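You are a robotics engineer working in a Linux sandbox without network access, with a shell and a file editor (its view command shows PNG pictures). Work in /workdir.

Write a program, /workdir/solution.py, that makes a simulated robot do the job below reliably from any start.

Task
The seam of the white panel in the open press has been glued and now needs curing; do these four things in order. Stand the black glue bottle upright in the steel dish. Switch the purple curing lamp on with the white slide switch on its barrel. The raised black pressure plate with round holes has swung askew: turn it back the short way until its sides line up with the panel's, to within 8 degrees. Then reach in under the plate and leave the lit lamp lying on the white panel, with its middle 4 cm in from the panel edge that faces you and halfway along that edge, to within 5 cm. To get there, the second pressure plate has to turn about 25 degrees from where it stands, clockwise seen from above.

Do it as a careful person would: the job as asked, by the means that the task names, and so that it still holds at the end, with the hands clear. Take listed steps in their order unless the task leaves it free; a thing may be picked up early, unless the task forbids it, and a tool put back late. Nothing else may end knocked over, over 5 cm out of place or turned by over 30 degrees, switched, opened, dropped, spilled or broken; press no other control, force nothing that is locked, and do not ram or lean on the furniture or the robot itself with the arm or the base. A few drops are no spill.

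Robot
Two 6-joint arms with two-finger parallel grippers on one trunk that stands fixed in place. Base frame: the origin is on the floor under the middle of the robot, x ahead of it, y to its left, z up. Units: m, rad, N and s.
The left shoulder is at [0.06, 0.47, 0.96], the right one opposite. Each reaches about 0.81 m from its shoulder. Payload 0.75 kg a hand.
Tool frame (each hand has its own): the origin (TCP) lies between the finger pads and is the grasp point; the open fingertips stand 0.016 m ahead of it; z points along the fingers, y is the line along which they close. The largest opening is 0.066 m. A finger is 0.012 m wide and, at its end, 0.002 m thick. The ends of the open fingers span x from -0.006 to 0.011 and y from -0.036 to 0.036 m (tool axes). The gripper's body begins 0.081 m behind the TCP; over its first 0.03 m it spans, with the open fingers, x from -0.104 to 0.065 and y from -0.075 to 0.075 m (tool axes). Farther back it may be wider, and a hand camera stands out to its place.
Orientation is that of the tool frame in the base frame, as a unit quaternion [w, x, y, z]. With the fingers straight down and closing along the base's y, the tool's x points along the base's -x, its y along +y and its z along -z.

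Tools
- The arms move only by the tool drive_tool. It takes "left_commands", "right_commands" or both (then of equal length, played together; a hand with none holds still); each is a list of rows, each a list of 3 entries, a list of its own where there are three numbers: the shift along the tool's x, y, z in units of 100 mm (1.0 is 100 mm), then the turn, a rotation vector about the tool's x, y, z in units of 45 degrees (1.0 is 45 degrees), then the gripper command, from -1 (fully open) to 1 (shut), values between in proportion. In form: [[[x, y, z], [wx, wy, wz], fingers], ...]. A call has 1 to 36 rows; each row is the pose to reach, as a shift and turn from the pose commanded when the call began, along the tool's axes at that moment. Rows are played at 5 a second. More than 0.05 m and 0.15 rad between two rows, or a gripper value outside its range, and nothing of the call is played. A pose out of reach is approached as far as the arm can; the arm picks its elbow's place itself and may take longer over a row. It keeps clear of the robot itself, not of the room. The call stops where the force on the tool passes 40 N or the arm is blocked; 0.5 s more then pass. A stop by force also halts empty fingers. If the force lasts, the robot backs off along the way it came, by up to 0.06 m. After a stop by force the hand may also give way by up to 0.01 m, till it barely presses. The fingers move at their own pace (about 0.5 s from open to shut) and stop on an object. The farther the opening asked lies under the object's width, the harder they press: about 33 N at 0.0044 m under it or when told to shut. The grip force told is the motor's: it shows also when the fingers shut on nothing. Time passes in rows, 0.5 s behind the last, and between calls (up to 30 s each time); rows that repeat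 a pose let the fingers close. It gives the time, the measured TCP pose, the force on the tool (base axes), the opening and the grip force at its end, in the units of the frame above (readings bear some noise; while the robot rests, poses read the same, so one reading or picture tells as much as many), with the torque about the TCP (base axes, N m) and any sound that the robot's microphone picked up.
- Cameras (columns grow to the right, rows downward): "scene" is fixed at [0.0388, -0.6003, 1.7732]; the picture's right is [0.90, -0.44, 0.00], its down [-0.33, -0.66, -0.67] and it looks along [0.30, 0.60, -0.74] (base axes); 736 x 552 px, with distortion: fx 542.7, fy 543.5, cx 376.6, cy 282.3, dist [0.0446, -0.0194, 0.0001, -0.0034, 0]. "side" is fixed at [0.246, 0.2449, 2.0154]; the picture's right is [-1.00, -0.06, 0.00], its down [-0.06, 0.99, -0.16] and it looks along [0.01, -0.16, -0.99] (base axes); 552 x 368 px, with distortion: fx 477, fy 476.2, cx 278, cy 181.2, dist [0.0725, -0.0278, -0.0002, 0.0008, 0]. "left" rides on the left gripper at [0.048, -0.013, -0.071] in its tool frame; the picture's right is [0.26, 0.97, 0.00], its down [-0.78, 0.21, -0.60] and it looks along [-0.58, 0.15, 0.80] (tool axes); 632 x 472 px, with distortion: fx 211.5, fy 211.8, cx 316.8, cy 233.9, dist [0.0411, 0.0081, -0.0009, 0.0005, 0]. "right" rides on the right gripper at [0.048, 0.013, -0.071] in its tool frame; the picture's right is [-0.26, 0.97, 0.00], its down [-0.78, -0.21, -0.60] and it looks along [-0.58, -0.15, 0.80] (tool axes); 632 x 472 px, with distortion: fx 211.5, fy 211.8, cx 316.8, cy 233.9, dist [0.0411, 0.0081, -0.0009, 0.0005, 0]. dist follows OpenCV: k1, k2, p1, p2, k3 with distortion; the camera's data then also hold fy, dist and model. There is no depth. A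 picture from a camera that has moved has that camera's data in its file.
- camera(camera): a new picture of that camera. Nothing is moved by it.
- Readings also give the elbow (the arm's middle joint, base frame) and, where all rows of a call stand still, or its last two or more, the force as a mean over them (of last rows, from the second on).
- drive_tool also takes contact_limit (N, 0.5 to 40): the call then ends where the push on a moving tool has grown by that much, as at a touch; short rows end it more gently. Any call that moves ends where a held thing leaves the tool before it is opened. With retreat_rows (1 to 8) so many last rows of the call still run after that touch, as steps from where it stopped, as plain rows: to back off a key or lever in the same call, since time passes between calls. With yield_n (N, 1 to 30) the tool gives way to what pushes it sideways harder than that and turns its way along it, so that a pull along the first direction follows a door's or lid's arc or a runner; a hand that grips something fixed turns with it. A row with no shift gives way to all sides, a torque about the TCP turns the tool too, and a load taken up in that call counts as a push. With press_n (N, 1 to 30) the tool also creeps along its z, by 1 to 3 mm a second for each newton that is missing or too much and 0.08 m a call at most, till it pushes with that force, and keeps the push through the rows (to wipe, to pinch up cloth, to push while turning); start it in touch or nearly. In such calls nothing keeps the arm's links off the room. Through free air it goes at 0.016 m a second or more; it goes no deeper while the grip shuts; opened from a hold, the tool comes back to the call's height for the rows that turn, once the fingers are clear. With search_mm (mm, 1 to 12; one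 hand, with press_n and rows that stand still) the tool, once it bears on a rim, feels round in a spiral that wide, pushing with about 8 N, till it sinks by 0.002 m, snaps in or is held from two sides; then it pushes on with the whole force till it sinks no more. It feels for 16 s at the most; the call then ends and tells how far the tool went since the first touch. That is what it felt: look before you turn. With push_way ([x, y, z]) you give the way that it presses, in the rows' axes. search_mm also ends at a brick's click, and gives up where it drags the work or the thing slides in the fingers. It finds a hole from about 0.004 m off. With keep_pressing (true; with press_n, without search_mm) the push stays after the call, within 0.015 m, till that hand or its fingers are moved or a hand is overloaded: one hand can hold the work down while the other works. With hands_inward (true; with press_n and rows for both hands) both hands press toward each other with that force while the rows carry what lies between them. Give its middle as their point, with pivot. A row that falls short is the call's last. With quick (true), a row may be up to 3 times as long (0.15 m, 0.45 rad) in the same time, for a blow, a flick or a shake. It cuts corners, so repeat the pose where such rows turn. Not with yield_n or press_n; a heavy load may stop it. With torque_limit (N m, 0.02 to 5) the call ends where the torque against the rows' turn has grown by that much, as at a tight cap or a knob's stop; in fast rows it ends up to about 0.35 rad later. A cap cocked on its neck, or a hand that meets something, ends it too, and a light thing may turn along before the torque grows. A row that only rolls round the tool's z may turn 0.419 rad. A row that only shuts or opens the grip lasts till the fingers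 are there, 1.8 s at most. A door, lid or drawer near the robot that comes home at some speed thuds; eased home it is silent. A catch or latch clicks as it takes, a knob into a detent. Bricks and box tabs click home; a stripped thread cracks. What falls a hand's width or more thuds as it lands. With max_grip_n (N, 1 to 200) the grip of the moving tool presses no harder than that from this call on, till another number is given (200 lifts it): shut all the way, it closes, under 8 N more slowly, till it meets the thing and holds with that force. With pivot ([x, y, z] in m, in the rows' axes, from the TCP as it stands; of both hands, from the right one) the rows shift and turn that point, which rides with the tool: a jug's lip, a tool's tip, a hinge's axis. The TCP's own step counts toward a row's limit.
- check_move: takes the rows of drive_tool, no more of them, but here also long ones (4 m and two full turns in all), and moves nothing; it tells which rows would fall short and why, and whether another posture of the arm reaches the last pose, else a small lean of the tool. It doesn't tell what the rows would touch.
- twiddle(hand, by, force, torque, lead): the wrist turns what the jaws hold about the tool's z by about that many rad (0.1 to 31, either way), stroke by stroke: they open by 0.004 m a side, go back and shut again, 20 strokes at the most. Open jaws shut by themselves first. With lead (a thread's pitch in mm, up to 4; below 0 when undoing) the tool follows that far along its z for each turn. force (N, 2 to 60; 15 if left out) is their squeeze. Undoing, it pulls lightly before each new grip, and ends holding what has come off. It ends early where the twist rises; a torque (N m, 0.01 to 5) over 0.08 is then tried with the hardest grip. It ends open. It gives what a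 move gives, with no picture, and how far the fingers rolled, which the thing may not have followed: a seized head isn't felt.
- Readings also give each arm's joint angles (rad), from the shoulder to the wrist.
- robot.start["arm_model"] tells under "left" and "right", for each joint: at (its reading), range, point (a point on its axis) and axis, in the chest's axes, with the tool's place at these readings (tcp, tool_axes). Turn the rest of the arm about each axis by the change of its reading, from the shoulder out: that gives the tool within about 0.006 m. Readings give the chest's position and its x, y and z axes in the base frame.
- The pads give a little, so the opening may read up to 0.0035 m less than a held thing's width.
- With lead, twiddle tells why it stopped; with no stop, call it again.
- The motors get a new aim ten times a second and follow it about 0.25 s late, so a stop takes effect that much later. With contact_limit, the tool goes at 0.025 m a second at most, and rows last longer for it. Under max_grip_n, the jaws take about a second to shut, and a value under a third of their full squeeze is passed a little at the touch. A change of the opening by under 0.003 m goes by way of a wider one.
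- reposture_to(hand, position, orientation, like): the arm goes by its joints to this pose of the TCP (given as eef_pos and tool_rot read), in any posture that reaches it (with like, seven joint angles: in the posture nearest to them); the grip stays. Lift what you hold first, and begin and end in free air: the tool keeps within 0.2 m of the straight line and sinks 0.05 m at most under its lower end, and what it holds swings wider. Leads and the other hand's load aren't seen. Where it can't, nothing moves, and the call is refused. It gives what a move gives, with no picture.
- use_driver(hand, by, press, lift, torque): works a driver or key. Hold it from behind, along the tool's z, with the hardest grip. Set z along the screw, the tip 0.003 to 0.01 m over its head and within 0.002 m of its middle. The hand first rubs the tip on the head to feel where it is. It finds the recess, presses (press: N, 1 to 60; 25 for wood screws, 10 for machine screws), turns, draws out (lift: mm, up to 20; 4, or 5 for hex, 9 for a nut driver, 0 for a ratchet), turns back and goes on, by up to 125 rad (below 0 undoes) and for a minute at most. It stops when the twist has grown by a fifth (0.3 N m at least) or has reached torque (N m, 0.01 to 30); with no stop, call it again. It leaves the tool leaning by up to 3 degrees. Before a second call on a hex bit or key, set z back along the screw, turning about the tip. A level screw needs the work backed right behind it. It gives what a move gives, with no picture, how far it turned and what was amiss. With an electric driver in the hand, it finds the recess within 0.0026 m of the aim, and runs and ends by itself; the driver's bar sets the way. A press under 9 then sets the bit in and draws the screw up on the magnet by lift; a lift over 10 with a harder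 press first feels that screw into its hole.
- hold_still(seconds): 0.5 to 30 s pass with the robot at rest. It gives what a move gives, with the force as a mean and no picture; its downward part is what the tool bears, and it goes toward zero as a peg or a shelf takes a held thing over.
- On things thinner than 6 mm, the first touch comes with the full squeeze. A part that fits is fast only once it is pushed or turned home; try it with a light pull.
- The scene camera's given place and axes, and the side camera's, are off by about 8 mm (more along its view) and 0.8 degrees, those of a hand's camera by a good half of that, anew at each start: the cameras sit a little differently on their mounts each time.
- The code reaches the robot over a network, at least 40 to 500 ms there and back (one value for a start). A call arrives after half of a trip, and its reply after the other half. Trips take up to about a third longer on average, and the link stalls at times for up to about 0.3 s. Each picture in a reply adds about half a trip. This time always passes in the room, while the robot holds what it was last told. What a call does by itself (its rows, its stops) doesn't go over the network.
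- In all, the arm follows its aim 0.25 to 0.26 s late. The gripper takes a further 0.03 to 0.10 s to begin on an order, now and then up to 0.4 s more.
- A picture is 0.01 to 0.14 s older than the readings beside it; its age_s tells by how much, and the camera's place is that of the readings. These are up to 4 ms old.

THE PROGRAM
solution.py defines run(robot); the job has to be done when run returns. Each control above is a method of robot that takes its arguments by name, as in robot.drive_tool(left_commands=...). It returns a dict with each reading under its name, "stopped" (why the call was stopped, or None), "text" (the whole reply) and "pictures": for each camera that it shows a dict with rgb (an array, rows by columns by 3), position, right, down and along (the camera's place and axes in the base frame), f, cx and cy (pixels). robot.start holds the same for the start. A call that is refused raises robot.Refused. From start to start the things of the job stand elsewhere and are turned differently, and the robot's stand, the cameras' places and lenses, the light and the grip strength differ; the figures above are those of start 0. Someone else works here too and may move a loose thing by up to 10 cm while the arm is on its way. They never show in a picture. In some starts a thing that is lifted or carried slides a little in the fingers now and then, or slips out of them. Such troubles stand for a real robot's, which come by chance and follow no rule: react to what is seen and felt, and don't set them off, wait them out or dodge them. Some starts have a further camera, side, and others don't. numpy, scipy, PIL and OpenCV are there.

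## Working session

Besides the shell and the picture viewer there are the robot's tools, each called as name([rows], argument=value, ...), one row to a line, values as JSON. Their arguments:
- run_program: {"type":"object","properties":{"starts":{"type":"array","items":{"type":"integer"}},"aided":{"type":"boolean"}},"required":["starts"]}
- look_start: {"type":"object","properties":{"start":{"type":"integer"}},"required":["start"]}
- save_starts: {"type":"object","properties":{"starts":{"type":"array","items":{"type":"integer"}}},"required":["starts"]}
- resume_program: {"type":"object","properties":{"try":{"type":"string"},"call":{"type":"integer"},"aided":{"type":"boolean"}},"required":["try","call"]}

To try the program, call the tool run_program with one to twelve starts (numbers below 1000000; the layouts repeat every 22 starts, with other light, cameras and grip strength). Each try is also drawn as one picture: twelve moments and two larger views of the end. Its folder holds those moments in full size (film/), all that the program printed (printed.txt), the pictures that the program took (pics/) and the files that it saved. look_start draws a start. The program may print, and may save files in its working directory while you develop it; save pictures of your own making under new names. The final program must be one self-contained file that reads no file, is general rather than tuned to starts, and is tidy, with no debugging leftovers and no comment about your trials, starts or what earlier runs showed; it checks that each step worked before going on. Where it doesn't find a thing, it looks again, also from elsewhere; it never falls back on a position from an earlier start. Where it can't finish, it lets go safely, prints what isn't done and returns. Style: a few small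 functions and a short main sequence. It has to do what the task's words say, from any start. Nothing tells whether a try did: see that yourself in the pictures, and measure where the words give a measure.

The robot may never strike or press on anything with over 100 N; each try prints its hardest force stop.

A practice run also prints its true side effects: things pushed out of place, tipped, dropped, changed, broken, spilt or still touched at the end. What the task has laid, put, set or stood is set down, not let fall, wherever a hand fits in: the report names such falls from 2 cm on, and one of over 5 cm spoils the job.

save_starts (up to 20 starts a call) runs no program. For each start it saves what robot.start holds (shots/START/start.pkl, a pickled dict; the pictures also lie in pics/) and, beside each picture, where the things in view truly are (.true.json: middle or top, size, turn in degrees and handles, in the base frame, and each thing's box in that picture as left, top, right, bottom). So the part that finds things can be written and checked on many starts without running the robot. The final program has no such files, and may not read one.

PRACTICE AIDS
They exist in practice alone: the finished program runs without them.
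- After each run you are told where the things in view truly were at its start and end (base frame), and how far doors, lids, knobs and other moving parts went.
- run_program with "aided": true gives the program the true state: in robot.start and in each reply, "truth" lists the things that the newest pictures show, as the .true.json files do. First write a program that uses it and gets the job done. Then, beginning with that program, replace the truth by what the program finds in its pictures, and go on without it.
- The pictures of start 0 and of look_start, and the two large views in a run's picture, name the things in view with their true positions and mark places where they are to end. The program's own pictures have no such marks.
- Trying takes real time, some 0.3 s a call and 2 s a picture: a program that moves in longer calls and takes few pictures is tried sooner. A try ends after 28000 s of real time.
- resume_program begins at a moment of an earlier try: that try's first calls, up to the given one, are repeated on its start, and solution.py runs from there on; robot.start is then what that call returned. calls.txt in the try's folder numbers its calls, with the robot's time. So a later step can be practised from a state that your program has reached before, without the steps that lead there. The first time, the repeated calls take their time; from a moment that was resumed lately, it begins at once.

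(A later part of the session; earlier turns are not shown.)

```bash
        say("    " + kind, *[np.round(v, 2) for v in a])
    else:
        say(kind, *[np.round(v, 2) for v in a])
class Tap:
    def __init__(self, robot):
        self.robot, self.start, self.truth = robot, robot.start, robot.start.get("truth")
        self.Refused = robot.Refused
    def __getattr__(self, name):
        def call(**k):
            r = getattr(self.robot, name)(**k)
            LOG.append((name, k, r))
            if r.get("truth"): self.truth = r["truth"]
            if r.get("stopped"): say("STOPPED", r["text"][:400])
            return r
        return call
def named(things):
    o = {}
    for t in things:
        for k, n in dict(bottle='glue bottle', dish='dish', lamp='curing lamp', plate='pressure plate', panel='cover panel', switch='lamp switch').items():
            if t['name'].endswith(n): o[k] = t
    return o
def true_places(things):
    tr = named(things); base = inv(flat_pose(*tr['panel']['centre'][:2]))
    places = {PRESS: np.eye(4), STAND: base, PLATE: flat_pose(0, 0, 0, np.radians(tr['plate']['now']))}
    for k, b in (('bottle', BOTTLE), ('dish', DISH), ('lamp', LAMP)):
        if k in tr: places[b] = base @ flat_pose(*tr[k]['centre'][:2], .8, np.radians(tr[k]['yaw']))
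    return places
E
cat > tap.py <<'E'

plain_run, plain_print = run, print
def print(*a):
    say("PRINT", *a)
    if not str(a[0]).startswith("STEP"): plain_print(*a)
def run(robot):
    try:
        plain_run(Tap(robot))
    finally:
        pickle.dump((robot.start, LOG), open("log.pkl", "wb"))
        open("say.txt", "w").write("\n".join(e[1] for e in LOG if e[0] == "say"))
E
cat > build.sh <<'E'
#!/bin/sh
cd /workdir/dev; cat p1_geom.py p2_model.py p3_vision.py p4_kin.py p5_arm.py p6_find.py p7_task.py dbg.py tap.py "$@" > ../solution.py
E
cat > sim.py <<'E'
# offline planning test with perfect perception
from mock import *
import types
g=load('p6_find.py','p7_task.py','dbg.py');globals().update(g)
S=types.SimpleNamespace()
def observe(arm,*w):
    arm.calibrated=True
    for b,f in S.true.items():
        if b not in arm.places and b not in S.taken: arm.places[b]=f
    return types.SimpleNamespace(seen=list(FINDERS),pose=arm.tool()@arm.mount)
def grip(s,o):
    s.fingers=o;s.drive([s.command]*4)
    if o==0:
        for b,w in((BOTTLE,.045),(LAMP,.024)):
            if b in s.places and b.distance(apply(inv(s.places[b]),s.tool()[:3,3]),.03)[0]<.002: s.opening=s.fingers=w;S.taken.add(b)
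def press_down(s,p,e,l):
    t=s.tool();t[:3,3]=p;s.glide(t);S.on=S.on or e>.01;return True
def cm(s,v): return inv(s.tool())@s.places[STAND]@v.pose
g.update(observe=observe,switch_is_on=lambda *a:S.on,fit_press=lambda *a:(100,inv(S.true[STAND]),np.radians(25)),FRICTION=np.full(6,1e-5))
Arm.grip=grip;Arm.press_down=press_down;Arm.calibrated_mount=cm
def one(n,jitter=None,verbose=False):
    rb=Mock(g,n%22);S.true=true_places(rb.start['truth']);S.taken=set();S.on=False;del LOG[:]
    if jitter: jitter(S.true)
    g['print']=lambda *a:say('PRINT',*a);t=time.time()
    try: g['run'](rb)
    except Setback as e: say('PRINT crash',e)
    L=[e[1] for e in LOG if e[0]=='say']
    if verbose: print('\n'.join(l for l in L if not l.startswith(('settle','push'))))
    print(n,f'{time.time()-t:.0f}s rows {rb.rows}',' '.join({'plan':lambda w:w[1][0]+w[2],'route':lambda w:'' if w[1]=='0.022' else '('+w[1][3:]+')','PRINT':lambda w:'|' if w[1]=='STEP' else ' '.join(w[1:])}[l.split()[0]](l.split()) for l in L if l.startswith(('plan','PRINT','route'))).replace('  ',' '),flush=True)
if __name__=='__main__':
    for n in map(int,sys.argv[1:]): one(n,verbose=len(sys.argv)==2)
E
export OMP_NUM_THREADS=1 OPENBLAS_NUM_THREADS=1; python3 sim.py 2
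```

```text
Traceback (most recent call last):
  File "/workdir/dev/sim.py", line 31, in <module>
    for n in map(int,sys.argv[1:]): one(n,verbose=len(sys.argv)==2)
                                    ~~~^^^^^^^^^^^^^^^^^^^^^^^^^^^^
  File "/workdir/dev/sim.py", line 25, in one
    try: g['run'](rb)
         ~~~~~~~~^^^^
  File "/workdir/solution.py", line 1232, in run
  File "/workdir/solution.py", line 1053, in stand_bottle
  File "/workdir/solution.py", line 1050, in done
KeyError: <Body object at 0x7f48522fe520>
```

```bash
cd /workdir/dev; wc -l p*.py sim.py mock.py dbg.py tap.py build.sh; cat p1_geom.py p2_model.py
```

```text
  123 p1_geom.py
   72 p2_model.py
  144 p3_vision.py
   51 p4_kin.py
  263 p5_arm.py
  155 p6_find.py
  434 p7_task.py
   31 sim.py
   23 mock.py
   59 dbg.py
   11 tap.py
    2 build.sh
 1368 total
"""Put the glue bottle in the dish, light the lamp, square the plate, lay the lamp on the panel.

The workplace is modelled as convex bodies. Their outlines are fitted to the camera pictures to
find the things and the true pose of each hand, and the same bodies keep the moves clear.
"""
import itertools

import cv2
import numpy as np
from scipy.linalg import block_diag
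from scipy.signal import fftconvolve
from scipy.sparse.csgraph import dijkstra
from scipy.spatial import ConvexHull
from scipy.spatial.transform import Rotation

# ---------------------------------------------------------------- geometry

inv = np.linalg.inv
UP = np.array([0.0, 0.0, 1.0])
BLACK, GREY, WHITE, SHINY, UNKNOWN = 0.0, 0.55, 1.0, -1.0, np.nan


def pose(shift=(0, 0, 0), turn=(0, 0, 0)):
    """A 4x4 pose from a shift and a rotation vector."""
    result = np.eye(4)
    result[:3, :3] = cv2.Rodrigues(np.array(turn, float))[0]
    result[:3, 3] = shift
    return result


def small_pose(six):
    return pose(six[:3], six[3:6])


def pose_vector(frame):
    return np.r_[frame[:3, 3], Rotation.from_matrix(frame[:3, :3]).as_rotvec()]


def flat_pose(x, y, z=0.0, yaw=0.0):
    return pose((x, y, z), (0, 0, yaw))


def yaw_of(frame):
    return np.arctan2(frame[1, 0], frame[0, 0])


def apply(frame, points):
    return points @ np.swapaxes(frame[..., :3, :3], -1, -2) + frame[..., None, :3, 3]


def unit(vectors):
    return vectors / (np.linalg.norm(vectors, axis=-1, keepdims=True) + 1e-12)


def slopes(function, x):
    """The value of a vector function and its numerical Jacobian."""
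    value = function(x)
    return value, np.stack([function(x + step) - value for step in 1e-5 * np.eye(len(x))], -1) / 1e-5


def box(xs, ys, zs, radius=0.0):
    """Corners of a box whose upright edges are rounded."""
    angles = np.radians(np.arange(0, 91, 22.5))
    return np.array([(xs[i] + (2 * i - 1) * radius * (np.cos(a) - 1), ys[j] + (2 * j - 1) * radius * (np.sin(a) - 1), z)
                     for i in (0, 1) for j in (0, 1) for a in angles for z in zs])


def square(half, zs, radius):
    return box((-half, half), (-half, half), zs, radius)


def turned(*rings, sides=20):
    """Corners of a body of revolution about z, from (radius, z) rings."""
    angles = np.arange(sides) * 2 * np.pi / sides
    return np.array([(r * np.cos(a), r * np.sin(a), z) for r, z in rings for a in angles])


def thinned(points, cell):
    return points[np.unique(points // cell, axis=0, return_index=True)[1]]


class Body:
    """A rigid union of convex parts, each given as (corners, shade)."""

    def __init__(self, parts, spacing=0.004):
        self.parts, self.shades = parts, np.array([shade for _, shade in parts])
        self.bounds = [(corners.min(0), corners.max(0)) for corners, _ in parts]
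        self.planes, edges = [], []
        for index, (corners, _) in enumerate(parts):
            hull = ConvexHull(corners)
            self.planes.append(np.unique(hull.equations.round(5), axis=0))
            for face, side in np.argwhere(hull.neighbors > np.arange(hull.nsimplex)[:, None]):
                normals = hull.equations[[face, hull.neighbors[face, side]], :3]
                a, b = corners[np.delete(hull.simplices[face], side)]
                count = int(np.ceil(np.linalg.norm(b - a) / spacing))
                if normals[0] @ normals[1] < 0.9999:
                    edges += [np.r_[a + (b - a) * (k + 0.5) / count, unit(b - a), normals.ravel(), index]
                              for k in range(count)]
        self.points, self.tangents, self.normals_a, self.normals_b, part = np.split(np.array(edges), [3, 6, 9, 12], 1)
        self.part = part[:, 0].astype(int)
        self.skin = np.vstack([thinned(np.vstack([corners for corners, _ in parts]), 0.004), thinned(self.points, 0.016)])

    def cast(self, eye, rays):
        """Depth along each ray to the first part hit, and that part's index."""
        depths = []
        for planes in self.planes:
            facing = planes[:, :3] @ rays.T
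            reach = -(planes @ np.r_[eye, 1])[:, None] / (facing + 1e-12)
            enter, leave = np.where(facing < 0, reach, 0).max(0), np.where(facing < 0, np.inf, reach).min(0)
            depths.append(np.where(enter < leave, enter, np.inf))
        return np.min(depths, 0), np.argmin(depths, 0)

    def distance(self, points, enough):
        """Distance of each point from the body (a lower bound, capped at `enough`)."""
        result = np.full(len(points), enough)
        x, y, z = points.T.copy()
        for planes, (low, high) in zip(self.planes, self.bounds):
            low, high = low - enough, high + enough
            near = np.flatnonzero((x > low[0]) & (x < high[0]) & (y > low[1]) & (y < high[1]) & (z > low[2]) & (z < high[2]))
            if len(near):
                result[near] = np.minimum(result[near], (planes[:, :3] @ points[near].T + planes[:, 3:]).max(0))
        return result


# ---------------------------------------------------------------- shapes of the workplace and the robot

TABLE_Z, DISH_FLOOR, PANEL_Z, PANEL_HALF, PLATE_HALF, PLATE_Z = 0.8, 0.012, 0.986, 0.1383, 0.1411, 1.1074
SWITCH_OFF, SWITCH_TRAVEL, SWITCH_TOP = 0.008, 0.008, 0.033


def around(corners):
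    """A part and its copies a quarter turn apart."""
    return [apply(flat_pose(0, 0, 0, k * np.pi / 2), corners) for k in range(4)]


def lengthwise(corners, height):
    """A part made about z, laid along x at a height."""
    return apply(pose((0, 0, height), (0, np.pi / 2, 0)), corners)


STAND = Body([(box((-0.24, 0.177), (-0.602, 0.602), (0.772, 0.8364)), BLACK),
              (box((-0.22, -0.16), (-0.04, 0.04), (0.838, 1.9)), UNKNOWN)]
             + [(turned((0.11, 0.8364), (0.07, 0.9), sides=10) + [0.06, y, 0], UNKNOWN) for y in (-0.47, 0.47)], 0.01)

PRESS = Body(
    [(box((-0.2841, 0.2937), (-0.4217, 0.4431), (0.795, TABLE_Z)), WHITE),
     (box((-0.275, 0.28), (-0.41, 0.43), (0.0, 0.79)), GREY),
     (square(PANEL_HALF, (0.978, PANEL_Z), 0.0224), WHITE),
     (square(0.1587, (0.9594, 0.9764), 0.029), BLACK),
     (box((-0.085, 0.09), (-0.088, 0.092), (TABLE_Z, 0.816)), WHITE),
     (box((-0.0832, 0.085), (-0.082, 0.0912), (0.818, 0.85)), BLACK),
     (turned((0.095, 0.85), (0.095, 0.9), (0.08, 0.9594)), UNKNOWN),
     (box((-0.1, -0.06), (-0.1, -0.06), (0.81, 0.9)), UNKNOWN),
     (box((-0.045, 0.06), (-0.33, -0.085), (0.81, 0.895)), UNKNOWN),
     (np.r_[box((-0.105, -0.06), (-0.315, -0.255), (0.8, 0.9)), box((-0.06, -0.02), (-0.345, -0.29), (0.94, 0.98))], UNKNOWN),
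     (np.r_[box((-0.06, -0.02), (-0.345, -0.29), (0.94, 0.98)), box((0.08, 0.12), (-0.4, -0.32), (1.0, 1.12))], UNKNOWN),
     (box((0.08, 0.2), (0.365, 0.43), (0.8, 1.2)), UNKNOWN),
     (box((0.08, 0.2), (-0.42, -0.35), (0.8, 1.2)), UNKNOWN),
     (box((0.065, 0.22), (-0.43, 0.48), (1.19, 1.24)), UNKNOWN),
     (square(0.05, (1.118, 1.245), 0.05), UNKNOWN),
     (box((-0.085, 0.2), (-0.09, 0.115), (1.24, 1.8)), UNKNOWN),
     (box((-0.1, -0.015), (0.505, 0.605), (0.0, 1.3)), UNKNOWN),
     (np.array([(x, y, z) for x, z in ((-0.1, 1.325), (-0.035, 1.36), (0.1, 1.11), (0.0, 1.11)) for y in (0.405, 0.73)]), UNKNOWN)]
    + [(corners, UNKNOWN) for corners in around(box((-0.158, -0.112), (-0.023, 0.023), (0.895, 0.95)))]
    + [(corners, UNKNOWN) for corners in around(box((-0.161, -0.11), (-0.036, 0.036), (0.946, 0.9594)))], 0.006)

PLATE = Body([(square(PLATE_HALF, (PLATE_Z - 0.01, PLATE_Z + 0.01), 0.0196), BLACK)], 0.006)

BOTTLE = Body([(turned((0.018, 0), (0.0224, 0.003), (0.0224, 0.0173)), BLACK),
               (turned((0.0224, 0.0173), (0.0224, 0.0714)), SHINY),
               (turned((0.0224, 0.0714), (0.0224, 0.085), (0.012, 0.103)), BLACK),
               (turned((0.0115, 0.103), (0.0115, 0.107)), UNKNOWN),
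               (turned((0.014, 0.107), (0.014, 0.127)), WHITE)])

DISH = Body([(turned((0.066, 0), (0.075, 0.0435)), UNKNOWN)], 0.02)

LAMP = Body([(apply(pose((0, 0, 0.0131), (0, np.pi / 2, 0)), square(0.0128, (-0.0763, 0.0398), 0.004)), BLACK),
             (lengthwise(turned((0.0105, 0.0398), (0.0105, 0.0674)), 0.013), 0.8),
             (lengthwise(turned((0.0102, 0.0674), (0.0078, 0.0772)), 0.013), BLACK),
             (box((-0.0253, -0.0145), (-0.0035, 0.0035), (0.026, 0.0265)), WHITE)], 0.002)
SWITCH = Body([(box((-0.0062, 0.0062), (-0.0044, 0.0044), (0.026, SWITCH_TOP)), WHITE)], 0.002)

FINGER = Body([(np.array([(x, y, 0.016) for x in (-0.0017, 0.0079) for y in (0, 0.003)]
                         + [(0.014, 0.0159, -0.014), (0.014, 0.003, -0.014), (-0.0124, 0.003, -0.014), (-0.008, 0.012, -0.014)]), BLACK),
               (np.r_[box((-0.0124, 0.014), (0.001, 0.016), (-0.015, -0.014)), box((-0.022, 0.026), (0.002, 0.036), (-0.05, -0.045)),
                      box((-0.025, 0.02), (0.002, 0.04), (-0.081, -0.08))], UNKNOWN)], 0.002)
OTHER_FINGER = Body([(corners * [1, -1, 1], shade) for corners, shade in FINGER.parts], 0.002)

PALM = Body([(box((-0.034, 0.034), (-0.075, 0.075), (-0.106, -0.081), 0.015), UNKNOWN),
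             (box((-0.028, 0.028), (-0.03, 0.03), (-0.22, -0.106)), UNKNOWN),
             (box((-0.104, -0.028), (-0.023, 0.023), (-0.135, -0.088)), UNKNOWN)], 0.014)
LENS = Body([(box((0.03, 0.065), (-0.028, 0.028), (-0.095, -0.063)), UNKNOWN)], 0.014)
FOREARM = Body([(box((-0.04, 0.32), (-0.03, 0.03), (-0.03, 0.03)), UNKNOWN)], 0.02)
UPPER_ARM = Body([(np.r_[box((-0.03, 0.03), (-0.03, 0.03), (0.0, 0.01)), box((-0.02, 0.09), (-0.045, 0.045), (0.28, 0.33))], UNKNOWN)], 0.03)
```

```bash
cd /workdir/dev; cat p3_vision.py p4_kin.py
```

```text
# ---------------------------------------------------------------- vision


class View:
    """An undistorted picture with its camera's pose in the base frame."""

    def __init__(self, picture):
        lens = np.array([[picture["f"], 0, picture["cx"]], [0, picture.get("fy", picture["f"]), picture["cy"]], [0, 0, 1]])
        distortion = np.array(picture.get("dist", np.zeros(5)), float)
        self.size = picture["rgb"].shape[1::-1]
        self.lens = cv2.getOptimalNewCameraMatrix(lens, distortion, self.size, 0)[0]
        rgb = cv2.undistort(np.ascontiguousarray(picture["rgb"]), lens, distortion, None, self.lens).astype(np.float32)
        self.rgb = rgb / np.percentile(rgb.reshape(-1, 3), 96, axis=0).astype(np.float32)
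        self.grey = cv2.GaussianBlur(np.sqrt(self.rgb.mean(2)), (0, 0), 0.7)
        red, green, blue = cv2.split(cv2.GaussianBlur(self.rgb, (0, 0), 1))
        self.purple = ((blue > 1.35 * green + 0.02) & (red > 0.85 * green)).astype(np.float32)
        self.pose = np.eye(4)
        self.pose[:3] = np.c_[picture["right"], picture["down"], picture["along"], picture["position"]]
        self.gradients = {}

    def pixels(self, points):
        """Pixels of points given in the camera's frame."""
        return (points @ self.lens[:2].T) / np.maximum(points[..., 2:], 1e-3)

    def rays(self, pixels):
        return np.c_[pixels, np.ones(len(pixels))] @ inv(self.lens).T

    def shows(self, pixels, border=3):
        return ((pixels > border) & (pixels < np.subtract(self.size, border + 1))).all(-1)

    def gradient(self, blur):
        """Brightness gradient at a scale, its length saturating at 1."""
        if blur not in self.gradients:
            smooth = cv2.GaussianBlur(self.grey, (0, 0), blur)
            raw = np.dstack([cv2.Sobel(smooth, -1, 1, 0), cv2.Sobel(smooth, -1, 0, 1)]) * blur * 0.3
            self.gradients[blur] = raw / np.sqrt((raw ** 2).sum(2, keepdims=True) + 0.01)
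        return self.gradients[blur]


def sample(image, pixels):
    """Image values at a two-dimensional array of pixels."""
    return cv2.remap(image, pixels.astype(np.float32), None, cv2.INTER_LINEAR)


def first_hits(scene, rays):
    """Depth, shade and identity of what camera rays meet in a list of (body, pose in the camera's frame)."""
    depth, shade, label = np.full(len(rays), np.inf), np.full(len(rays), GREY), np.full(len(rays), -1)
    for index, (body, frame) in enumerate(scene):
        reach, part = body.cast(inv(frame)[:3, 3], rays @ frame[:3, :3])
        nearer = reach < depth
        depth[nearer], shade[nearer], label[nearer] = reach[nearer], body.shades[part[nearer]], 100 * index + part[nearer]
    return depth, shade, label


def outline(view, scene, used):
    """Visible silhouette points of the first `used` bodies: body index, point, picture normal, expected contrast."""
    found = []
    for index, (body, frame) in enumerate(scene[:used]):
        to_eye = inv(frame)[:3, 3] - body.points
        rim = (body.normals_a * to_eye).sum(1) * (body.normals_b * to_eye).sum(1) < 0
        points = apply(frame, body.points)
        pixels = view.pixels(points)
        keep = np.flatnonzero(rim & view.shows(pixels) & (points[:, 2] > 0.01) & ~np.isnan(body.shades[body.part]))
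        keep = keep[np.unique(np.c_[pixels[keep] // 4, body.part[keep]], axis=0, return_index=True)[1]]
        along, out = (view.pixels(points[keep] + 1e-4 * way[keep] @ frame[:3, :3].T) - pixels[keep]
                      for way in (body.tangents, body.normals_a + body.normals_b))
        normals = unit(along[:, ::-1] * [1, -1])
        normals *= np.sign((normals * out).sum(1))[:, None]
        found.append((np.full(len(keep), index), body.points[keep], normals, pixels[keep], points[keep, 2], 100 * index + body.part[keep]))
    owner, points, normals, pixels, depth, label = map(np.concatenate, zip(*found))
    _, inner, seen = first_hits(scene, view.rays(pixels - 0.3 * normals))
    behind, outer, _ = first_hits(scene, view.rays(pixels + 2 * normals))
    shiny = (inner == SHINY) | (outer == SHINY)
    keep = (seen == label) & (behind > depth - 0.02) & ~np.isnan(outer) & (shiny | (abs(outer - inner) > 0.3))
    return owner[keep], points[keep], normals[keep], np.where(shiny, 0, np.sign(outer - inner))[keep]


class Match:
    """The outline that a parametrised scene shows in one view; `layout(x)` lists (body, pose in the camera's frame)."""

    def __init__(self, view, layout, used, x):
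        self.view = view
        owner, points, self.normals, self.contrast = outline(view, layout(x), used)

        def pixels(values):
            frames = np.array([frame for _, frame in layout(values)[:used]])[owner]
            return view.pixels(np.einsum("nij,nj->ni", frames[:, :3, :3], points) + frames[:, :3, 3])

        self.pixels, self.motion = slopes(pixels, x)
        self.across = np.einsum("ni,nij->nj", self.normals, self.motion)

    def scores(self, steps, blur):
        """How well the outline lies on the picture's edges after each of many parameter steps."""
        some = slice(None, None, 1 + len(self.pixels) // 200)
        moved = self.pixels[some] + (steps @ self.motion[some].reshape(-1, steps.shape[1]).T).reshape(len(steps), -1, 2)
        rise = np.einsum("kni,ni->kn", sample(self.view.gradient(blur), moved), self.normals[some].astype(np.float32))
        return (np.where(self.contrast[some] == 0, rise, np.maximum(rise * self.contrast[some], 0)) ** 2).sum(1)

    def edges(self, step, reach):
        """Offset of the best edge along each normal within `reach` pixels, and its strength from 0 to 1."""
        offsets = np.arange(-reach - 1, reach + 1.1, 0.5)
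        line = (self.pixels + self.motion @ step)[:, None] + offsets[:, None] * self.normals[:, None]
        sideways = self.normals[:, None, ::-1] * [1.5, -1.5]
        profile = sum(sample(self.view.grey, line + k * sideways) for k in (-1, 0, 1)) / 3
        rise, offsets = profile[:, 4:] - profile[:, :-4], offsets[2:-2]
        rise = np.where(self.contrast[:, None] == 0, abs(rise), rise * self.contrast[:, None])
        best = np.argmax(rise * np.exp(-0.5 * (offsets / reach) ** 2), 1).clip(1, len(offsets) - 2)
        before, peak, after = (rise[np.arange(len(best)), best + k] for k in (-1, 0, 1))
        between = np.clip(0.5 * (before - after) / np.minimum(before - 2 * peak + after, -1e-6), -1, 1)
        strength = np.clip((peak - 0.015) / 0.04, 0, 1) * (peak >= np.maximum(before, after))
        return offsets[best] + 0.5 * between, strength


def rough_fit(match, spread, effort=60):
    """Random search for the parameter step that lays the outline on the picture; gives step and score."""
    if len(match.pixels) < 8:
        return np.zeros(len(spread)), 0.0
    random, root = np.random.default_rng(0), np.linalg.cholesky(spread)
    tries = random.normal(size=(100 * effort, len(spread))) * 1.2
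    for blur, scatter in ((4, 0.3), (2.5, 0.15), (1.5, 0.07), (1.5, 0)):
        scores = match.scores(tries @ root.T, blur) - 0.5 * (tries ** 2).sum(1)
        best = tries[np.argsort(-scores)[:effort]]
        tries = np.vstack([best, np.repeat(best, 30, 0) + random.normal(size=(30 * effort, len(spread))) * scatter])
    return root @ best[0], scores.max()


def fine_fit(view, layout, used, x, prior, spread, reaches=(6, 4, 3)):
    """Robust least-squares fit of a scene's parameters to the edges in a view.

    Gives the parameters, their covariance, and the number and share of outline points found on an edge.
    """
    for reach in reaches:
        match, step = Match(view, layout, used, x), np.zeros(len(x))
        if not len(match.pixels):
            return x, spread, 0, 0.0
        for _ in range(3):
            offsets, strength = match.edges(step, reach)
            weighted = match.across.T * strength / (1 + (3 * offsets / reach) ** 2) ** 2 / (0.6 * reach) ** 2
            information = weighted @ match.across + inv(spread)
            step += np.linalg.solve(information, weighted @ offsets + inv(spread) @ (prior - x - step))
        x = x + step
    found = strength * (abs(offsets) < 1.5)
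    return x, inv(information), found.sum(), found.mean()

# ---------------------------------------------------------------- kinematics

SHOULDER, UPPER, FORE, HAND = np.array([0.06, 0.47, 0.96]), np.array([0.05955, 0.0, 0.3]), 0.3, 0.2
TOOL_AXES = pose(turn=(0, np.pi / 2, 0))
LOWEST, HIGHEST = np.array([-2.6, -1.8, 0.2, -3.03, 0.1, -3.03]), np.array([2.6, 1.2, 2.95, 3.03, 2.17, 3.03])
HOME = np.array([-0.5, -0.45, 1.7, 0.0, 1.75, 0.0])


def spin(axis, angles):
    """Poses that turn about a coordinate axis."""
    i, j = (axis + 1) % 3, (axis + 2) % 3
    result = np.tile(np.eye(4), np.shape(angles) + (1, 1))
    result[..., i, i] = result[..., j, j] = np.cos(angles)
    result[..., j, i], result[..., i, j] = np.sin(angles), -np.sin(angles)
    return result


def aim(point, yaw, pitch, roll=0.0):
    """Tool poses from the fingers' heading, their dip below the horizontal and their roll."""
    result = spin(2, yaw) @ spin(1, pitch) @ spin(0, roll) @ TOOL_AXES
    result = result + np.zeros(np.shape(point)[:-1] + (4, 4))
    result[..., :3, 3] = point
    return result


def links(joints):
    """Poses of upper arm, forearm and tool in the shoulder's frame."""
    waist, shoulder, elbow, twist, wrist, roll = np.moveaxis(joints, -1, 0)
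    upper = spin(2, waist) @ spin(1, shoulder)
    fore = upper @ pose(UPPER) @ spin(1, elbow - np.pi / 2)
    return upper, fore, fore @ pose((FORE, 0, 0)) @ spin(0, twist) @ spin(1, wrist) @ spin(0, roll) @ pose((HAND, 0, 0)) @ TOOL_AXES


def solve(tool):
    """Joints for tool poses in the shoulder's frame; NaN where out of reach."""
    x, y, z = np.moveaxis(tool[..., :3, 3] - HAND * tool[..., :3, 2], -1, 0)
    waist, out, length = np.arctan2(y, x), np.hypot(x, y), np.linalg.norm(UPPER)
    span = np.hypot(out, z)
    cosine = (length ** 2 + span ** 2 - FORE ** 2) / (2 * length * span)
    lean = np.arctan2(out, z) - np.arccos(np.where(cosine < 1, cosine, np.nan))
    dip = np.arctan2(length * np.cos(lean) - z, out - length * np.sin(lean))
    shoulder = lean - np.arctan2(UPPER[0], UPPER[2])
    rest = spin(1, -dip) @ spin(2, -waist) @ tool @ TOOL_AXES.T
    return np.stack([waist, shoulder, dip - shoulder + np.pi / 2, np.arctan2(rest[..., 1, 0], -rest[..., 2, 0]),
                     np.arccos(rest[..., 0, 0].clip(-1, 1)), np.arctan2(rest[..., 0, 1], rest[..., 0, 2])], -1)


def hand_parts(opening):
    return [(FINGER, pose((0, opening / 2, 0))), (OTHER_FINGER, pose((0, -opening / 2, 0))), (PALM, np.eye(4)), (LENS, np.eye(4))]
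```

```bash
cd /workdir/dev; cat p5_arm.py
```

```text
# ---------------------------------------------------------------- the arms

OPEN, AMPLE = 0.066, 0.03
FRICTION = np.array([0.002, 0.011, 0.007, 0.003, 0.004, 0.004])
ERROR_SPREAD = np.diag([0.03, 0.025, 0.025, 0.06, 0.03, 0.035, 0.008, 0.008]) ** 2
DRIFT_SPREAD = ERROR_SPREAD * [1, 1, 1, 1, 1, 1, 0, 0]
MOUNT_SPREAD = np.diag([0.004, 0.004, 0.008, 0.005, 0.005, 0.005]) ** 2


class Setback(Exception):
    """A step did not go as planned and has to be looked at again."""


def gap(points, scene):
    """Least distance from each set of points to a list of (body, pose)."""
    flat = points.reshape(-1, 3)
    distances = [body.distance(apply(inv(frame), flat), AMPLE) for body, frame in scene]
    return np.min(distances, 0).reshape(points.shape[:2]).min(1)


def seen_from(camera, scene):
    to_camera = inv(camera)
    return [(body, to_camera @ frame) for body, frame in scene]


def raised(frames, height):
    return pose(height * UP) @ frames


def backed(tools, distance):
    return tools @ pose((0, 0, -distance))


class Arm:
    """One arm. Its poses are true ones in the press's frame; `places` maps each known body to its pose there.

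    `errors` holds what the joint readings are off by, then the shift of the robot's base from where it was thought to be.
    """

    def __init__(self, robot, name, places):
        self.robot, self.name, self.places, self.side = robot, name, places, 1 if name == "left" else -1
        self.errors, self.spread, self.calibrated = np.zeros(8), ERROR_SPREAD, False
        self.fingers, self.held, self.other = OPEN, None, None
        self.read(robot.start)
        self.command, self.slack, self.friction = self.reading, np.zeros(6), FRICTION
        self.mount = self.calibrated_mount(View(robot.start["pictures"][name]))

    def read(self, reply):
        mirror = -self.side
        self.reading = np.delete(reply[self.name + "_joint angles"], 2) * [mirror, 1, 1, mirror, 1, mirror]
        self.opening = reply[self.name + "_opening"]

    def base(self, errors):
        return flat_pose(*errors[6:8]) @ self.places[STAND]

    @property
    def shoulder(self):
        return self.base(self.errors) @ pose(SHOULDER * [1, self.side, 1])

    @property
    def joints(self):
        return self.reading + self.errors[:6]

    def tool(self, joints=None):
        return self.shoulder @ links(self.joints if joints is None else joints)[2]

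    def reach(self, tools):
        return solve(inv(self.shoulder) @ tools)

    def bodies(self):
        upper, fore, tool = self.shoulder @ np.array(links(self.joints))
        return [(body, tool @ frame) for body, frame in hand_parts(self.opening)] + [(FOREARM, fore), (UPPER_ARM, upper)]

    def calibrated_mount(self, view):
        """The hand camera's pose on the tool, corrected by where it shows the fingers."""
        stated, fingers = inv(self.tool()) @ self.places[STAND] @ view.pose, hand_parts(self.opening)[:2]

        def layout(x):
            return seen_from(stated @ small_pose(x), fingers)

        x = rough_fit(Match(view, layout, 2, np.zeros(6)), MOUNT_SPREAD)[0]
        x += rough_fit(Match(view, layout, 2, x), MOUNT_SPREAD / 4)[0]
        return stated @ small_pose(fine_fit(view, layout, 2, x, np.zeros(6), MOUNT_SPREAD, (8, 6, 4, 3, 2))[0])

    def look(self):
        """Take a picture, and correct the arm's errors by where it shows the press and the robot's stand."""
        view = View(self.robot.camera(camera=self.name)["pictures"][self.name])
        near = seen_from(self.mount, hand_parts(self.opening)[:2] + ([self.held] if self.held else []))
        rest = [item for item in self.places.items() if item[0] not in (PRESS, STAND, PLATE)] + self.other.bodies()

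        def layout(x):
            camera = self.base(x) @ pose(SHOULDER * [1, self.side, 1]) @ links(self.reading + x[:6])[2] @ self.mount
            fixed = [(PRESS, np.eye(4)), (STAND, self.base(x)), (PLATE, self.places[PLATE] @ spin(2, x[8]))]
            return seen_from(camera, fixed + rest) + near

        x = prior = np.r_[self.errors, 0]
        spread = block_diag(self.spread, 0.03 ** 2)
        for scale in (1, 1 / 9):
            x = x + rough_fit(Match(view, layout, 3, x), spread * scale)[0]
        x, spread, found, share = fine_fit(view, layout, 3, x, prior, spread, (6, 4, 3, 3))
        before = self.tool()
        if found > (30 if self.calibrated else 80) and share > 0.45:
            self.errors, self.spread, self.calibrated = x[:8], spread[:8, :8] + 0.002 * DRIFT_SPREAD, True
        view.pose, view.hiders = self.tool() @ self.mount, self.bodies()[:2] + self.other.bodies()
        debug("look", self, view, before, found, share)
        return view

    def clearance(self, joints, opening=None, held=None, touching=(), floor=None):
        """Free space around the arm in each posture; being near a joint's limit counts as being near a body.

        Fingers and the held thing may meet the bodies in `touching`, and a support at height `floor`.
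        """
        frames, held = np.array(links(joints)), held or self.held
        wrist_out = np.linalg.norm(frames[2, :, :2, 3] - HAND * frames[2, :, :2, 2], axis=1)
        result = np.minimum(0.1 * np.minimum(joints - LOWEST, HIGHEST - joints).min(1), wrist_out - 0.1)
        result = np.where(result > 0, result, -1.0)
        grasping = hand_parts(self.opening if opening is None else opening)[:2] + ([held] if held else [])
        tips = np.vstack([apply(frame, body.skin) for body, frame in grasping])
        scene = [item for item in self.places.items() if not held or item[0] is not held[0]] + self.other.bodies()
        valid = np.flatnonzero(result > 0)
        for some in (valid[first:first + 200] for first in range(0, len(valid), 200)):
            upper, fore, tool = self.shoulder @ frames[:, some]
            soft = apply(tool, tips)
            if floor is not None:
                soft[..., 2][(soft[..., 2] > floor - 0.008) & (soft[..., 2] < floor + AMPLE)] = floor + AMPLE
            hard = np.hstack([apply(tool, PALM.skin), apply(tool, LENS.skin), apply(fore, FOREARM.skin), apply(upper, UPPER_ARM.skin)])
            result[some] = np.min([result[some], gap(hard, scene), gap(soft, [item for item in scene if item[0] not in touching])], 0)
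        return result

    def room(self, *tools, **contact):
        """The least clearance over several arrays of tool poses that are passed in turn."""
        joints = self.reach(np.array(tools))
        steady = (abs(np.diff(joints, axis=0)) < 0.8).all((0, 2))
        return np.where(steady, np.min([self.clearance(some, **contact) for some in joints], 0), -1.0)

    def drive(self, commands):
        """Play commanded postures as rows."""
        steps = inv(links(self.command)[2]) @ links(np.array(commands))[2]
        grip = 1 - 2 * self.fingers / OPEN
        rows = [[(10 * six[:3]).tolist(), (six[3:] * 4 / np.pi).tolist(), grip] for six in map(pose_vector, steps)]
        reply = self.robot.drive_tool(**{self.name + "_commands": rows})
        self.read(reply)
        self.command = commands[-1]
        if reply["stopped"]:
            self.command, self.slack = self.reading, np.zeros(6)
            raise Setback(f"the {self.name} arm was stopped: {reply['stopped']}")

    def follow(self, path, pace=0.03):
        """Move through postures, each joint's command leading by the friction that holds it back."""
        path = np.vstack([self.joints, path])
        tools = links(path)[2]
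        turns = Rotation.from_matrix(np.swapaxes(tools[:-1, :3, :3], 1, 2) @ tools[1:, :3, :3]).magnitude()
        shifts = np.linalg.norm(np.diff(tools[:, :3, 3], axis=0), axis=1)
        along = np.r_[0, np.cumsum(np.max([shifts, 0.3 * turns, 0.3 * abs(np.diff(path, axis=0)).max(1)], 0))]
        marks = np.linspace(0, along[-1], int(along[-1] / pace) + 2)
        path = np.transpose([np.interp(marks, along, joint) for joint in path.T])
        lead, commands = self.command - path[0] - self.friction * self.slack, []
        for before, after in zip(path, path[1:]):
            self.slack = np.clip(self.slack + (after - before) / 0.001, -1, 1)
            commands.append(after + lead + self.friction * self.slack)
        self.spread = self.spread + 0.02 * min(along[-1], 1) * DRIFT_SPREAD
        for first in range(0, len(commands), 24):
            self.drive(commands[first:first + 24])

    def glide(self, tool, pace=0.012):
        """Move the tool along a straight line."""
        start = self.tool()
        shift, turn = np.split(pose_vector(inv(start) @ tool), 2)
        path = self.reach(np.array([start @ pose(shift * part, turn * part) for part in np.linspace(0.1, 1, 10)]))
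        if not (abs(np.diff(np.vstack([self.joints, path]), axis=0)) < 0.3).all():
            raise Setback(f"the {self.name} arm cannot follow a straight line there")
        self.follow(path, pace)

    def miss(self, tool):
        """How far the tool is from a pose, a turn counting by its effect a hand's length away."""
        return np.linalg.norm(pose_vector(inv(self.tool()) @ tool) * [1, 1, 1, 0.1, 0.1, 0.1])

    def settle(self, tool, tolerance=0.002):
        """Glide to a pose in free air and work off what is left of the way, learning the joints' friction."""
        for count in range(5):
            if self.miss(tool) < tolerance:
                break
            slack, start = self.slack, self.joints
            self.glide(tool)
            turned_back = (slack * self.slack < -0.9) & ((self.joints - start) * self.slack > 0.001)
            short = (self.reach(tool) - self.joints) * self.slack
            self.friction = np.clip(self.friction + 0.35 * turned_back * short, 0.3 * FRICTION, 1.6 * FRICTION)
        debug("settle", self, tool, count)

    def press_down(self, point, excess, lowest):
        """Lower the tool over a point until the command leads by `excess`; says whether it met something."""
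        tool, lead = self.tool(), 0.0
        tool[:2, 3] = point[:2]
        while lead < excess and self.tool()[2, 3] > lowest:
            tool[2, 3] = self.tool()[2, 3] - 0.005
            self.glide(tool)
            short = self.tool()[2, 3] - tool[2, 3]
            lead = lead + short if short > 0.002 else 0.0
        debug("down", self, point, lead)
        return lead >= excess

    def grip(self, opening):
        self.fingers = opening
        self.drive([self.command] * 4)

    def way_to(self, goal):
        """A free way to a posture."""
        return self.route(self.joints, goal, lambda joints: joints, np.array([0.25, 0.3, 0.25, 0.4, 0.3, 0.4]))

    def level_way(self, start, goal, **contact):
        """A free way between two tool poses on which the held thing tilts no more than it has to."""
        def to_joints(nodes):
            tools = np.tile(start, (len(nodes), 1, 1))
            tools[:, :3, :3], tools[:, :3, 3] = Rotation.from_rotvec(nodes[:, 3:]).as_matrix() @ start[:3, :3], nodes[:, :3]
            return self.reach(tools)

        ends = np.r_[start[:3, 3], 0, 0, 0], np.r_[goal[:3, 3], pose_vector(goal @ inv(start))[3:]]
        return self.route(*ends, to_joints, np.array([0.05, 0.06, 0.03, 0.06, 0.06, 0.4]), **contact)

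    def route(self, start, goal, to_joints, scatter, **contact):
        """Postures along the shortest clear way between two coordinate vectors, over random waypoints."""
        random, ends = np.random.default_rng(0), to_joints(np.array([start, goal]))
        end_points, end_room = self.tool(ends)[:, None, :3, 3], self.clearance(ends, **contact)[:, None]

        def clear(joints, margin):
            away = np.linalg.norm(self.tool(joints)[:, :3, 3] - end_points, axis=2)
            needed = np.maximum(end_room, -0.03) - 0.003 + 5 * margin * np.nan_to_num(away)
            return self.clearance(joints, **contact) > np.minimum(margin, needed.min(0))

        def line(a, b):
            return to_joints(np.linspace(a, b, int(6 * abs((b - a) / scatter).max()) + 3))

        for margin, count in ((0.022, 0), (0.022, 400), (0.014, 800), (0.007, 800)):
            nodes = start + random.uniform(-0.15, 1.15, (count, 1)).clip(0, 1) * (goal - start)
            nodes += random.normal(size=nodes.shape) * scatter * random.uniform(0.1, 1.5, (count, 1))
            nodes = np.vstack([start, goal, nodes[clear(to_joints(nodes), margin)][:100] if count else nodes])
            costs, checked = np.linalg.norm((nodes[:, None] - nodes) / scatter, axis=2) + 0.2, set()
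            for _ in range(300):
                after, way = dijkstra(costs, indices=1, return_predecessors=True)[1], [0]
                while after[way[-1]] >= 0:
                    way.append(after[way[-1]])
                if way[-1] != 1:
                    break
                for a, b in (leg for leg in zip(way, way[1:]) if leg not in checked):
                    joints = line(nodes[a], nodes[b])
                    if not ((abs(np.diff(joints, axis=0)) < 0.35).all() and clear(joints[1:-1], margin).all()):
                        costs[a, b] = costs[b, a] = np.inf
                        break
                    checked.add((a, b))
                else:
                    debug("route", self, margin, way)
                    return np.vstack([line(nodes[a], nodes[b]) for a, b in zip(way, way[1:])])
        raise Setback(f"no free way for the {self.name} arm")

    def go(self, tool):
        self.follow(self.way_to(self.reach(tool)))

    def park(self):
        home = HOME * [self.side, 1, 1, 1, 1, 1]
        if abs(self.joints - home).max() > 0.15:
            self.follow(self.way_to(home))
```

```bash
cd /workdir/dev; cat p6_find.py
```

```text
# ---------------------------------------------------------------- finding things

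PLATE_ASKEW = np.radians(25)
BOTTLE_LYING = pose((-0.06, 0, 0.0224), (0, np.pi / 2, 0))


def choices(*values):
    """Every combination of the values, one array for each list."""
    return np.array(list(itertools.product(*values)), float).T


def fit_press(view, hiders):
    """Search a fixed camera's picture for the press: quality of the fit, pose in the base frame, turn of the plate."""
    still = seen_from(view.pose, hiders)
    spread = np.diag([0.025, 0.025, 0.03, 0.04, 0.006, 0.006, 0.009, 0.008, 0.008, 0.008]) ** 2

    def layout(x):
        base = small_pose(x[4:]) @ inv(view.pose)
        press = base @ flat_pose(x[0], x[1], 0, x[2])
        return [(PRESS, press), (PLATE, press @ spin(2, x[3])), (STAND, base)] + still

    tried, fits = [], []
    for ahead, left in choices(np.arange(0.45, 0.72, 0.065), np.arange(-0.33, 0.3, 0.065)).T:
        anchor = np.r_[ahead, left, 0, PLATE_ASKEW, np.zeros(6)]
        step, score = rough_fit(Match(view, layout, 2, anchor), spread, 8)
        tried.append((score, anchor + step))
    for _, x in sorted(tried, key=lambda item: -item[0])[:4]:
        prior = np.r_[x[:2], 0, PLATE_ASKEW, np.zeros(6)]
        x, left_open, _, _ = fine_fit(view, layout, 2, x, prior, spread, (10, 8, 6, 4))
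        x += rough_fit(Match(view, layout, 3, x), left_open)[0]
        x, _, found, share = fine_fit(view, layout, 3, x, prior, spread)
        fits.append((found * (share - 0.4), flat_pose(x[0], x[1], 0, x[2]), x[3]))
    return max(fits, key=lambda fit: fit[0])


def locate(view, body, frame, leeway, scene, inner=np.eye(4)):
    """Fit a body that sits at `inner` in a frame whose likely error along and about its axes is `leeway`.

    Gives the body's pose and the evidence for it: outline points on edges less those that miss.
    """
    start, others, spread = inv(view.pose) @ frame, seen_from(view.pose, scene), np.diag(leeway) ** 2

    def layout(x):
        return [(body, start @ small_pose(x) @ inner)] + others

    x = rough_fit(Match(view, layout, 1, np.zeros(6)), spread, 20)[0]
    x, _, found, share = fine_fit(view, layout, 1, x, np.zeros(6), 4 * spread, (6, 4, 3, 3))
    return frame @ small_pose(x) @ inner, found * (2 - 1 / max(share, 0.1))


def table_lattice(pitch, turns):
    x, y, yaw = choices(np.arange(-0.27, 0.08, pitch), np.arange(-0.4, 0.44, pitch), np.arange(turns) * 2 * np.pi / turns)
    frames = spin(2, yaw)
    frames[:, :3, 3] = np.c_[x, y, np.full(len(x), TABLE_Z)]
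    return frames[PRESS.distance(frames[:, :3, 3] + 0.04 * UP, AMPLE) > 0.01]


def levelled(frame, height):
    return flat_pose(frame[0, 3], frame[1, 3], height, yaw_of(frame))


def find_dish(view, scene, *_):
    """The dish's pose from a vote of fine edges along its rim and floor circles, or None."""
    x, y = np.mgrid[-0.36:0.16:0.002, -0.48:0.52:0.002]
    ring = np.add.outer(np.arange(-44, 45), 1j * np.arange(-44, 45)) * 0.002
    detail, votes = view.grey - cv2.GaussianBlur(view.grey, (0, 0), 1.5), 0
    for radius, height in ((0.073, 0.042), (0.063, DISH_FLOOR)):
        points = apply(inv(view.pose), np.dstack([x, y, np.full(x.shape, TABLE_Z + height)]))
        coarse = points[2::4, 2::4]
        free = first_hits(seen_from(view.pose, scene), coarse.reshape(-1, 3))[0].reshape(coarse.shape[:2]) > 1
        free = cv2.resize(cv2.erode(np.float32(free & view.shows(view.pixels(coarse))), None), x.shape[::-1])
        top = sample(detail, view.pixels(points))
        slope = (cv2.Sobel(top, -1, 0, 1) + 1j * cv2.Sobel(top, -1, 1, 0)) / 8
        weight = np.exp(-((abs(ring) - radius) / 0.002) ** 2)
        kernel = weight / weight.sum() * np.exp(-2j * np.angle(ring))
        votes = votes + fftconvolve(free * slope ** 2 / (abs(slope) ** 2 + 1e-5), kernel, "same").real
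    best = np.argmax(votes * ((x > -0.28) & (abs(y - 0.01) < 0.43)))
    debug("dish", votes.flat[best])
    return flat_pose(x.flat[best], y.flat[best], TABLE_Z) if votes.flat[best] > 0.7 else None


def bottle_guesses(view, scene, inner, turns):
    """The spots on the table where the bottle's outline best lies on the picture's edges."""
    frames, others, tried = table_lattice(0.04, turns), seen_from(view.pose, scene), []
    spread = np.diag([0.02, 0.02, 0.01 * turns]) ** 2
    middles = apply(inv(view.pose) @ frames @ inner, 0.06 * UP)[:, 0]
    for frame in frames[view.shows(view.pixels(middles), -20) & (first_hits(others, middles)[0] > 0.9)]:
        start = inv(view.pose) @ frame
        match = Match(view, lambda x: [(BOTTLE, start @ flat_pose(x[0], x[1], 0, x[2]) @ inner)] + others, 1, np.zeros(3))
        step, score = rough_fit(match, spread, 4)
        tried.append((score / (min(len(match.pixels), 200) + 30), frame @ flat_pose(step[0], step[1], 0, step[2])))
    return [(frame, inner) for _, frame in sorted(tried, key=lambda item: -item[0])[:6]]


def find_bottle(view, scene, last, widely):
    """The bottle's pose, near where it last was or else anywhere on the table, or None."""
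    def best_of(guesses):
        fits = [locate(view, BOTTLE, frame, (0.006, 0.006, 0.001, 0.01, 0.01, 0.06), scene, inner) for frame, inner in guesses]
        frame, evidence = max(fits, key=lambda fit: fit[1], default=(None, 0))
        debug("bottle", evidence, len(guesses))
        return frame if evidence > 20 else None

    found = None
    if last is not None and last[2, 2] > 0.7:
        found = best_of([(levelled(last, last[2, 3]), np.eye(4))])
    elif last is not None:
        middle = apply(last, 0.06 * UP)[0]
        found = best_of([(flat_pose(middle[0], middle[1], TABLE_Z, np.arctan2(last[1, 2], last[0, 2])), BOTTLE_LYING)])
    for inner, turns in ((np.eye(4), 1), (BOTTLE_LYING, 12)):
        if found is None and widely:
            found = best_of(bottle_guesses(view, scene, inner, turns))
    return found


def purple_share(view, frames):
    """How much of the lamp's barrel would show purple at each pose, less the purple beyond its ends."""
    along = np.r_[np.linspace(-0.07, 0.035, 12), -0.095, 0.06]
    points = apply(inv(view.pose) @ frames, np.c_[along, 0 * along, 0 * along + 0.013])
    return sample(view.purple, view.pixels(points)) @ np.r_[np.full(12, 1 / 12), -0.15, -0.15]


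def fit_switch(view, lamp, scene):
    """How far the switch is slid (from 0 to 1), and the evidence for it."""
    halfway = lamp @ flat_pose(SWITCH_OFF + SWITCH_TRAVEL / 2, 0)
    frame, evidence = locate(view, SWITCH, halfway, (0.003, 3e-4, 3e-4, 1e-3, 1e-3, 1e-3), scene + [(LAMP, lamp)])
    return 0.5 + (inv(halfway) @ frame)[0, 3] / SWITCH_TRAVEL, evidence


def find_lamp(view, scene, last, widely):
    """The lamp's pose, near where it last was or else anywhere on the table, or None."""
    def best_of(guesses):
        fits = [(None, 20)]
        for guess in guesses:
            for end in (np.eye(4), flat_pose(-0.0365, 0, 0, np.pi)):
                frame, evidence = locate(view, LAMP, guess @ end, (0.006, 0.006, 0.001, 0.01, 0.005, 0.06), scene)
                if purple_share(view, frame[None])[0] > 0.4:
                    fits.append((frame, evidence + max(fit_switch(view, frame, scene)[1], 0)))
        debug("lamp", sorted(round(fit[1]) for fit in fits[1:])[::-1])
        return max(fits, key=lambda fit: fit[1])[0]

    found = None if last is None else best_of([levelled(last, PANEL_Z if last[2, 3] > 0.9 else TABLE_Z)])
    if found is None and widely:
        frames = table_lattice(0.012, 30)
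        shares = np.concatenate([purple_share(view, some) for some in np.array_split(frames, 4)])
        found = best_of([frames[index] for index in np.argsort(-shares)[:5] if shares[index] > 0.4])
    return found


def find_plate(view, scene, last, _):
    """The pressure plate's pose, or None."""
    frame, evidence = locate(view, PLATE, last, (0.001, 0.001, 0.001, 0.002, 0.002, 0.1), scene)
    debug("plate", evidence, frame)
    return spin(2, yaw_of(frame)) if evidence > 25 else None
```

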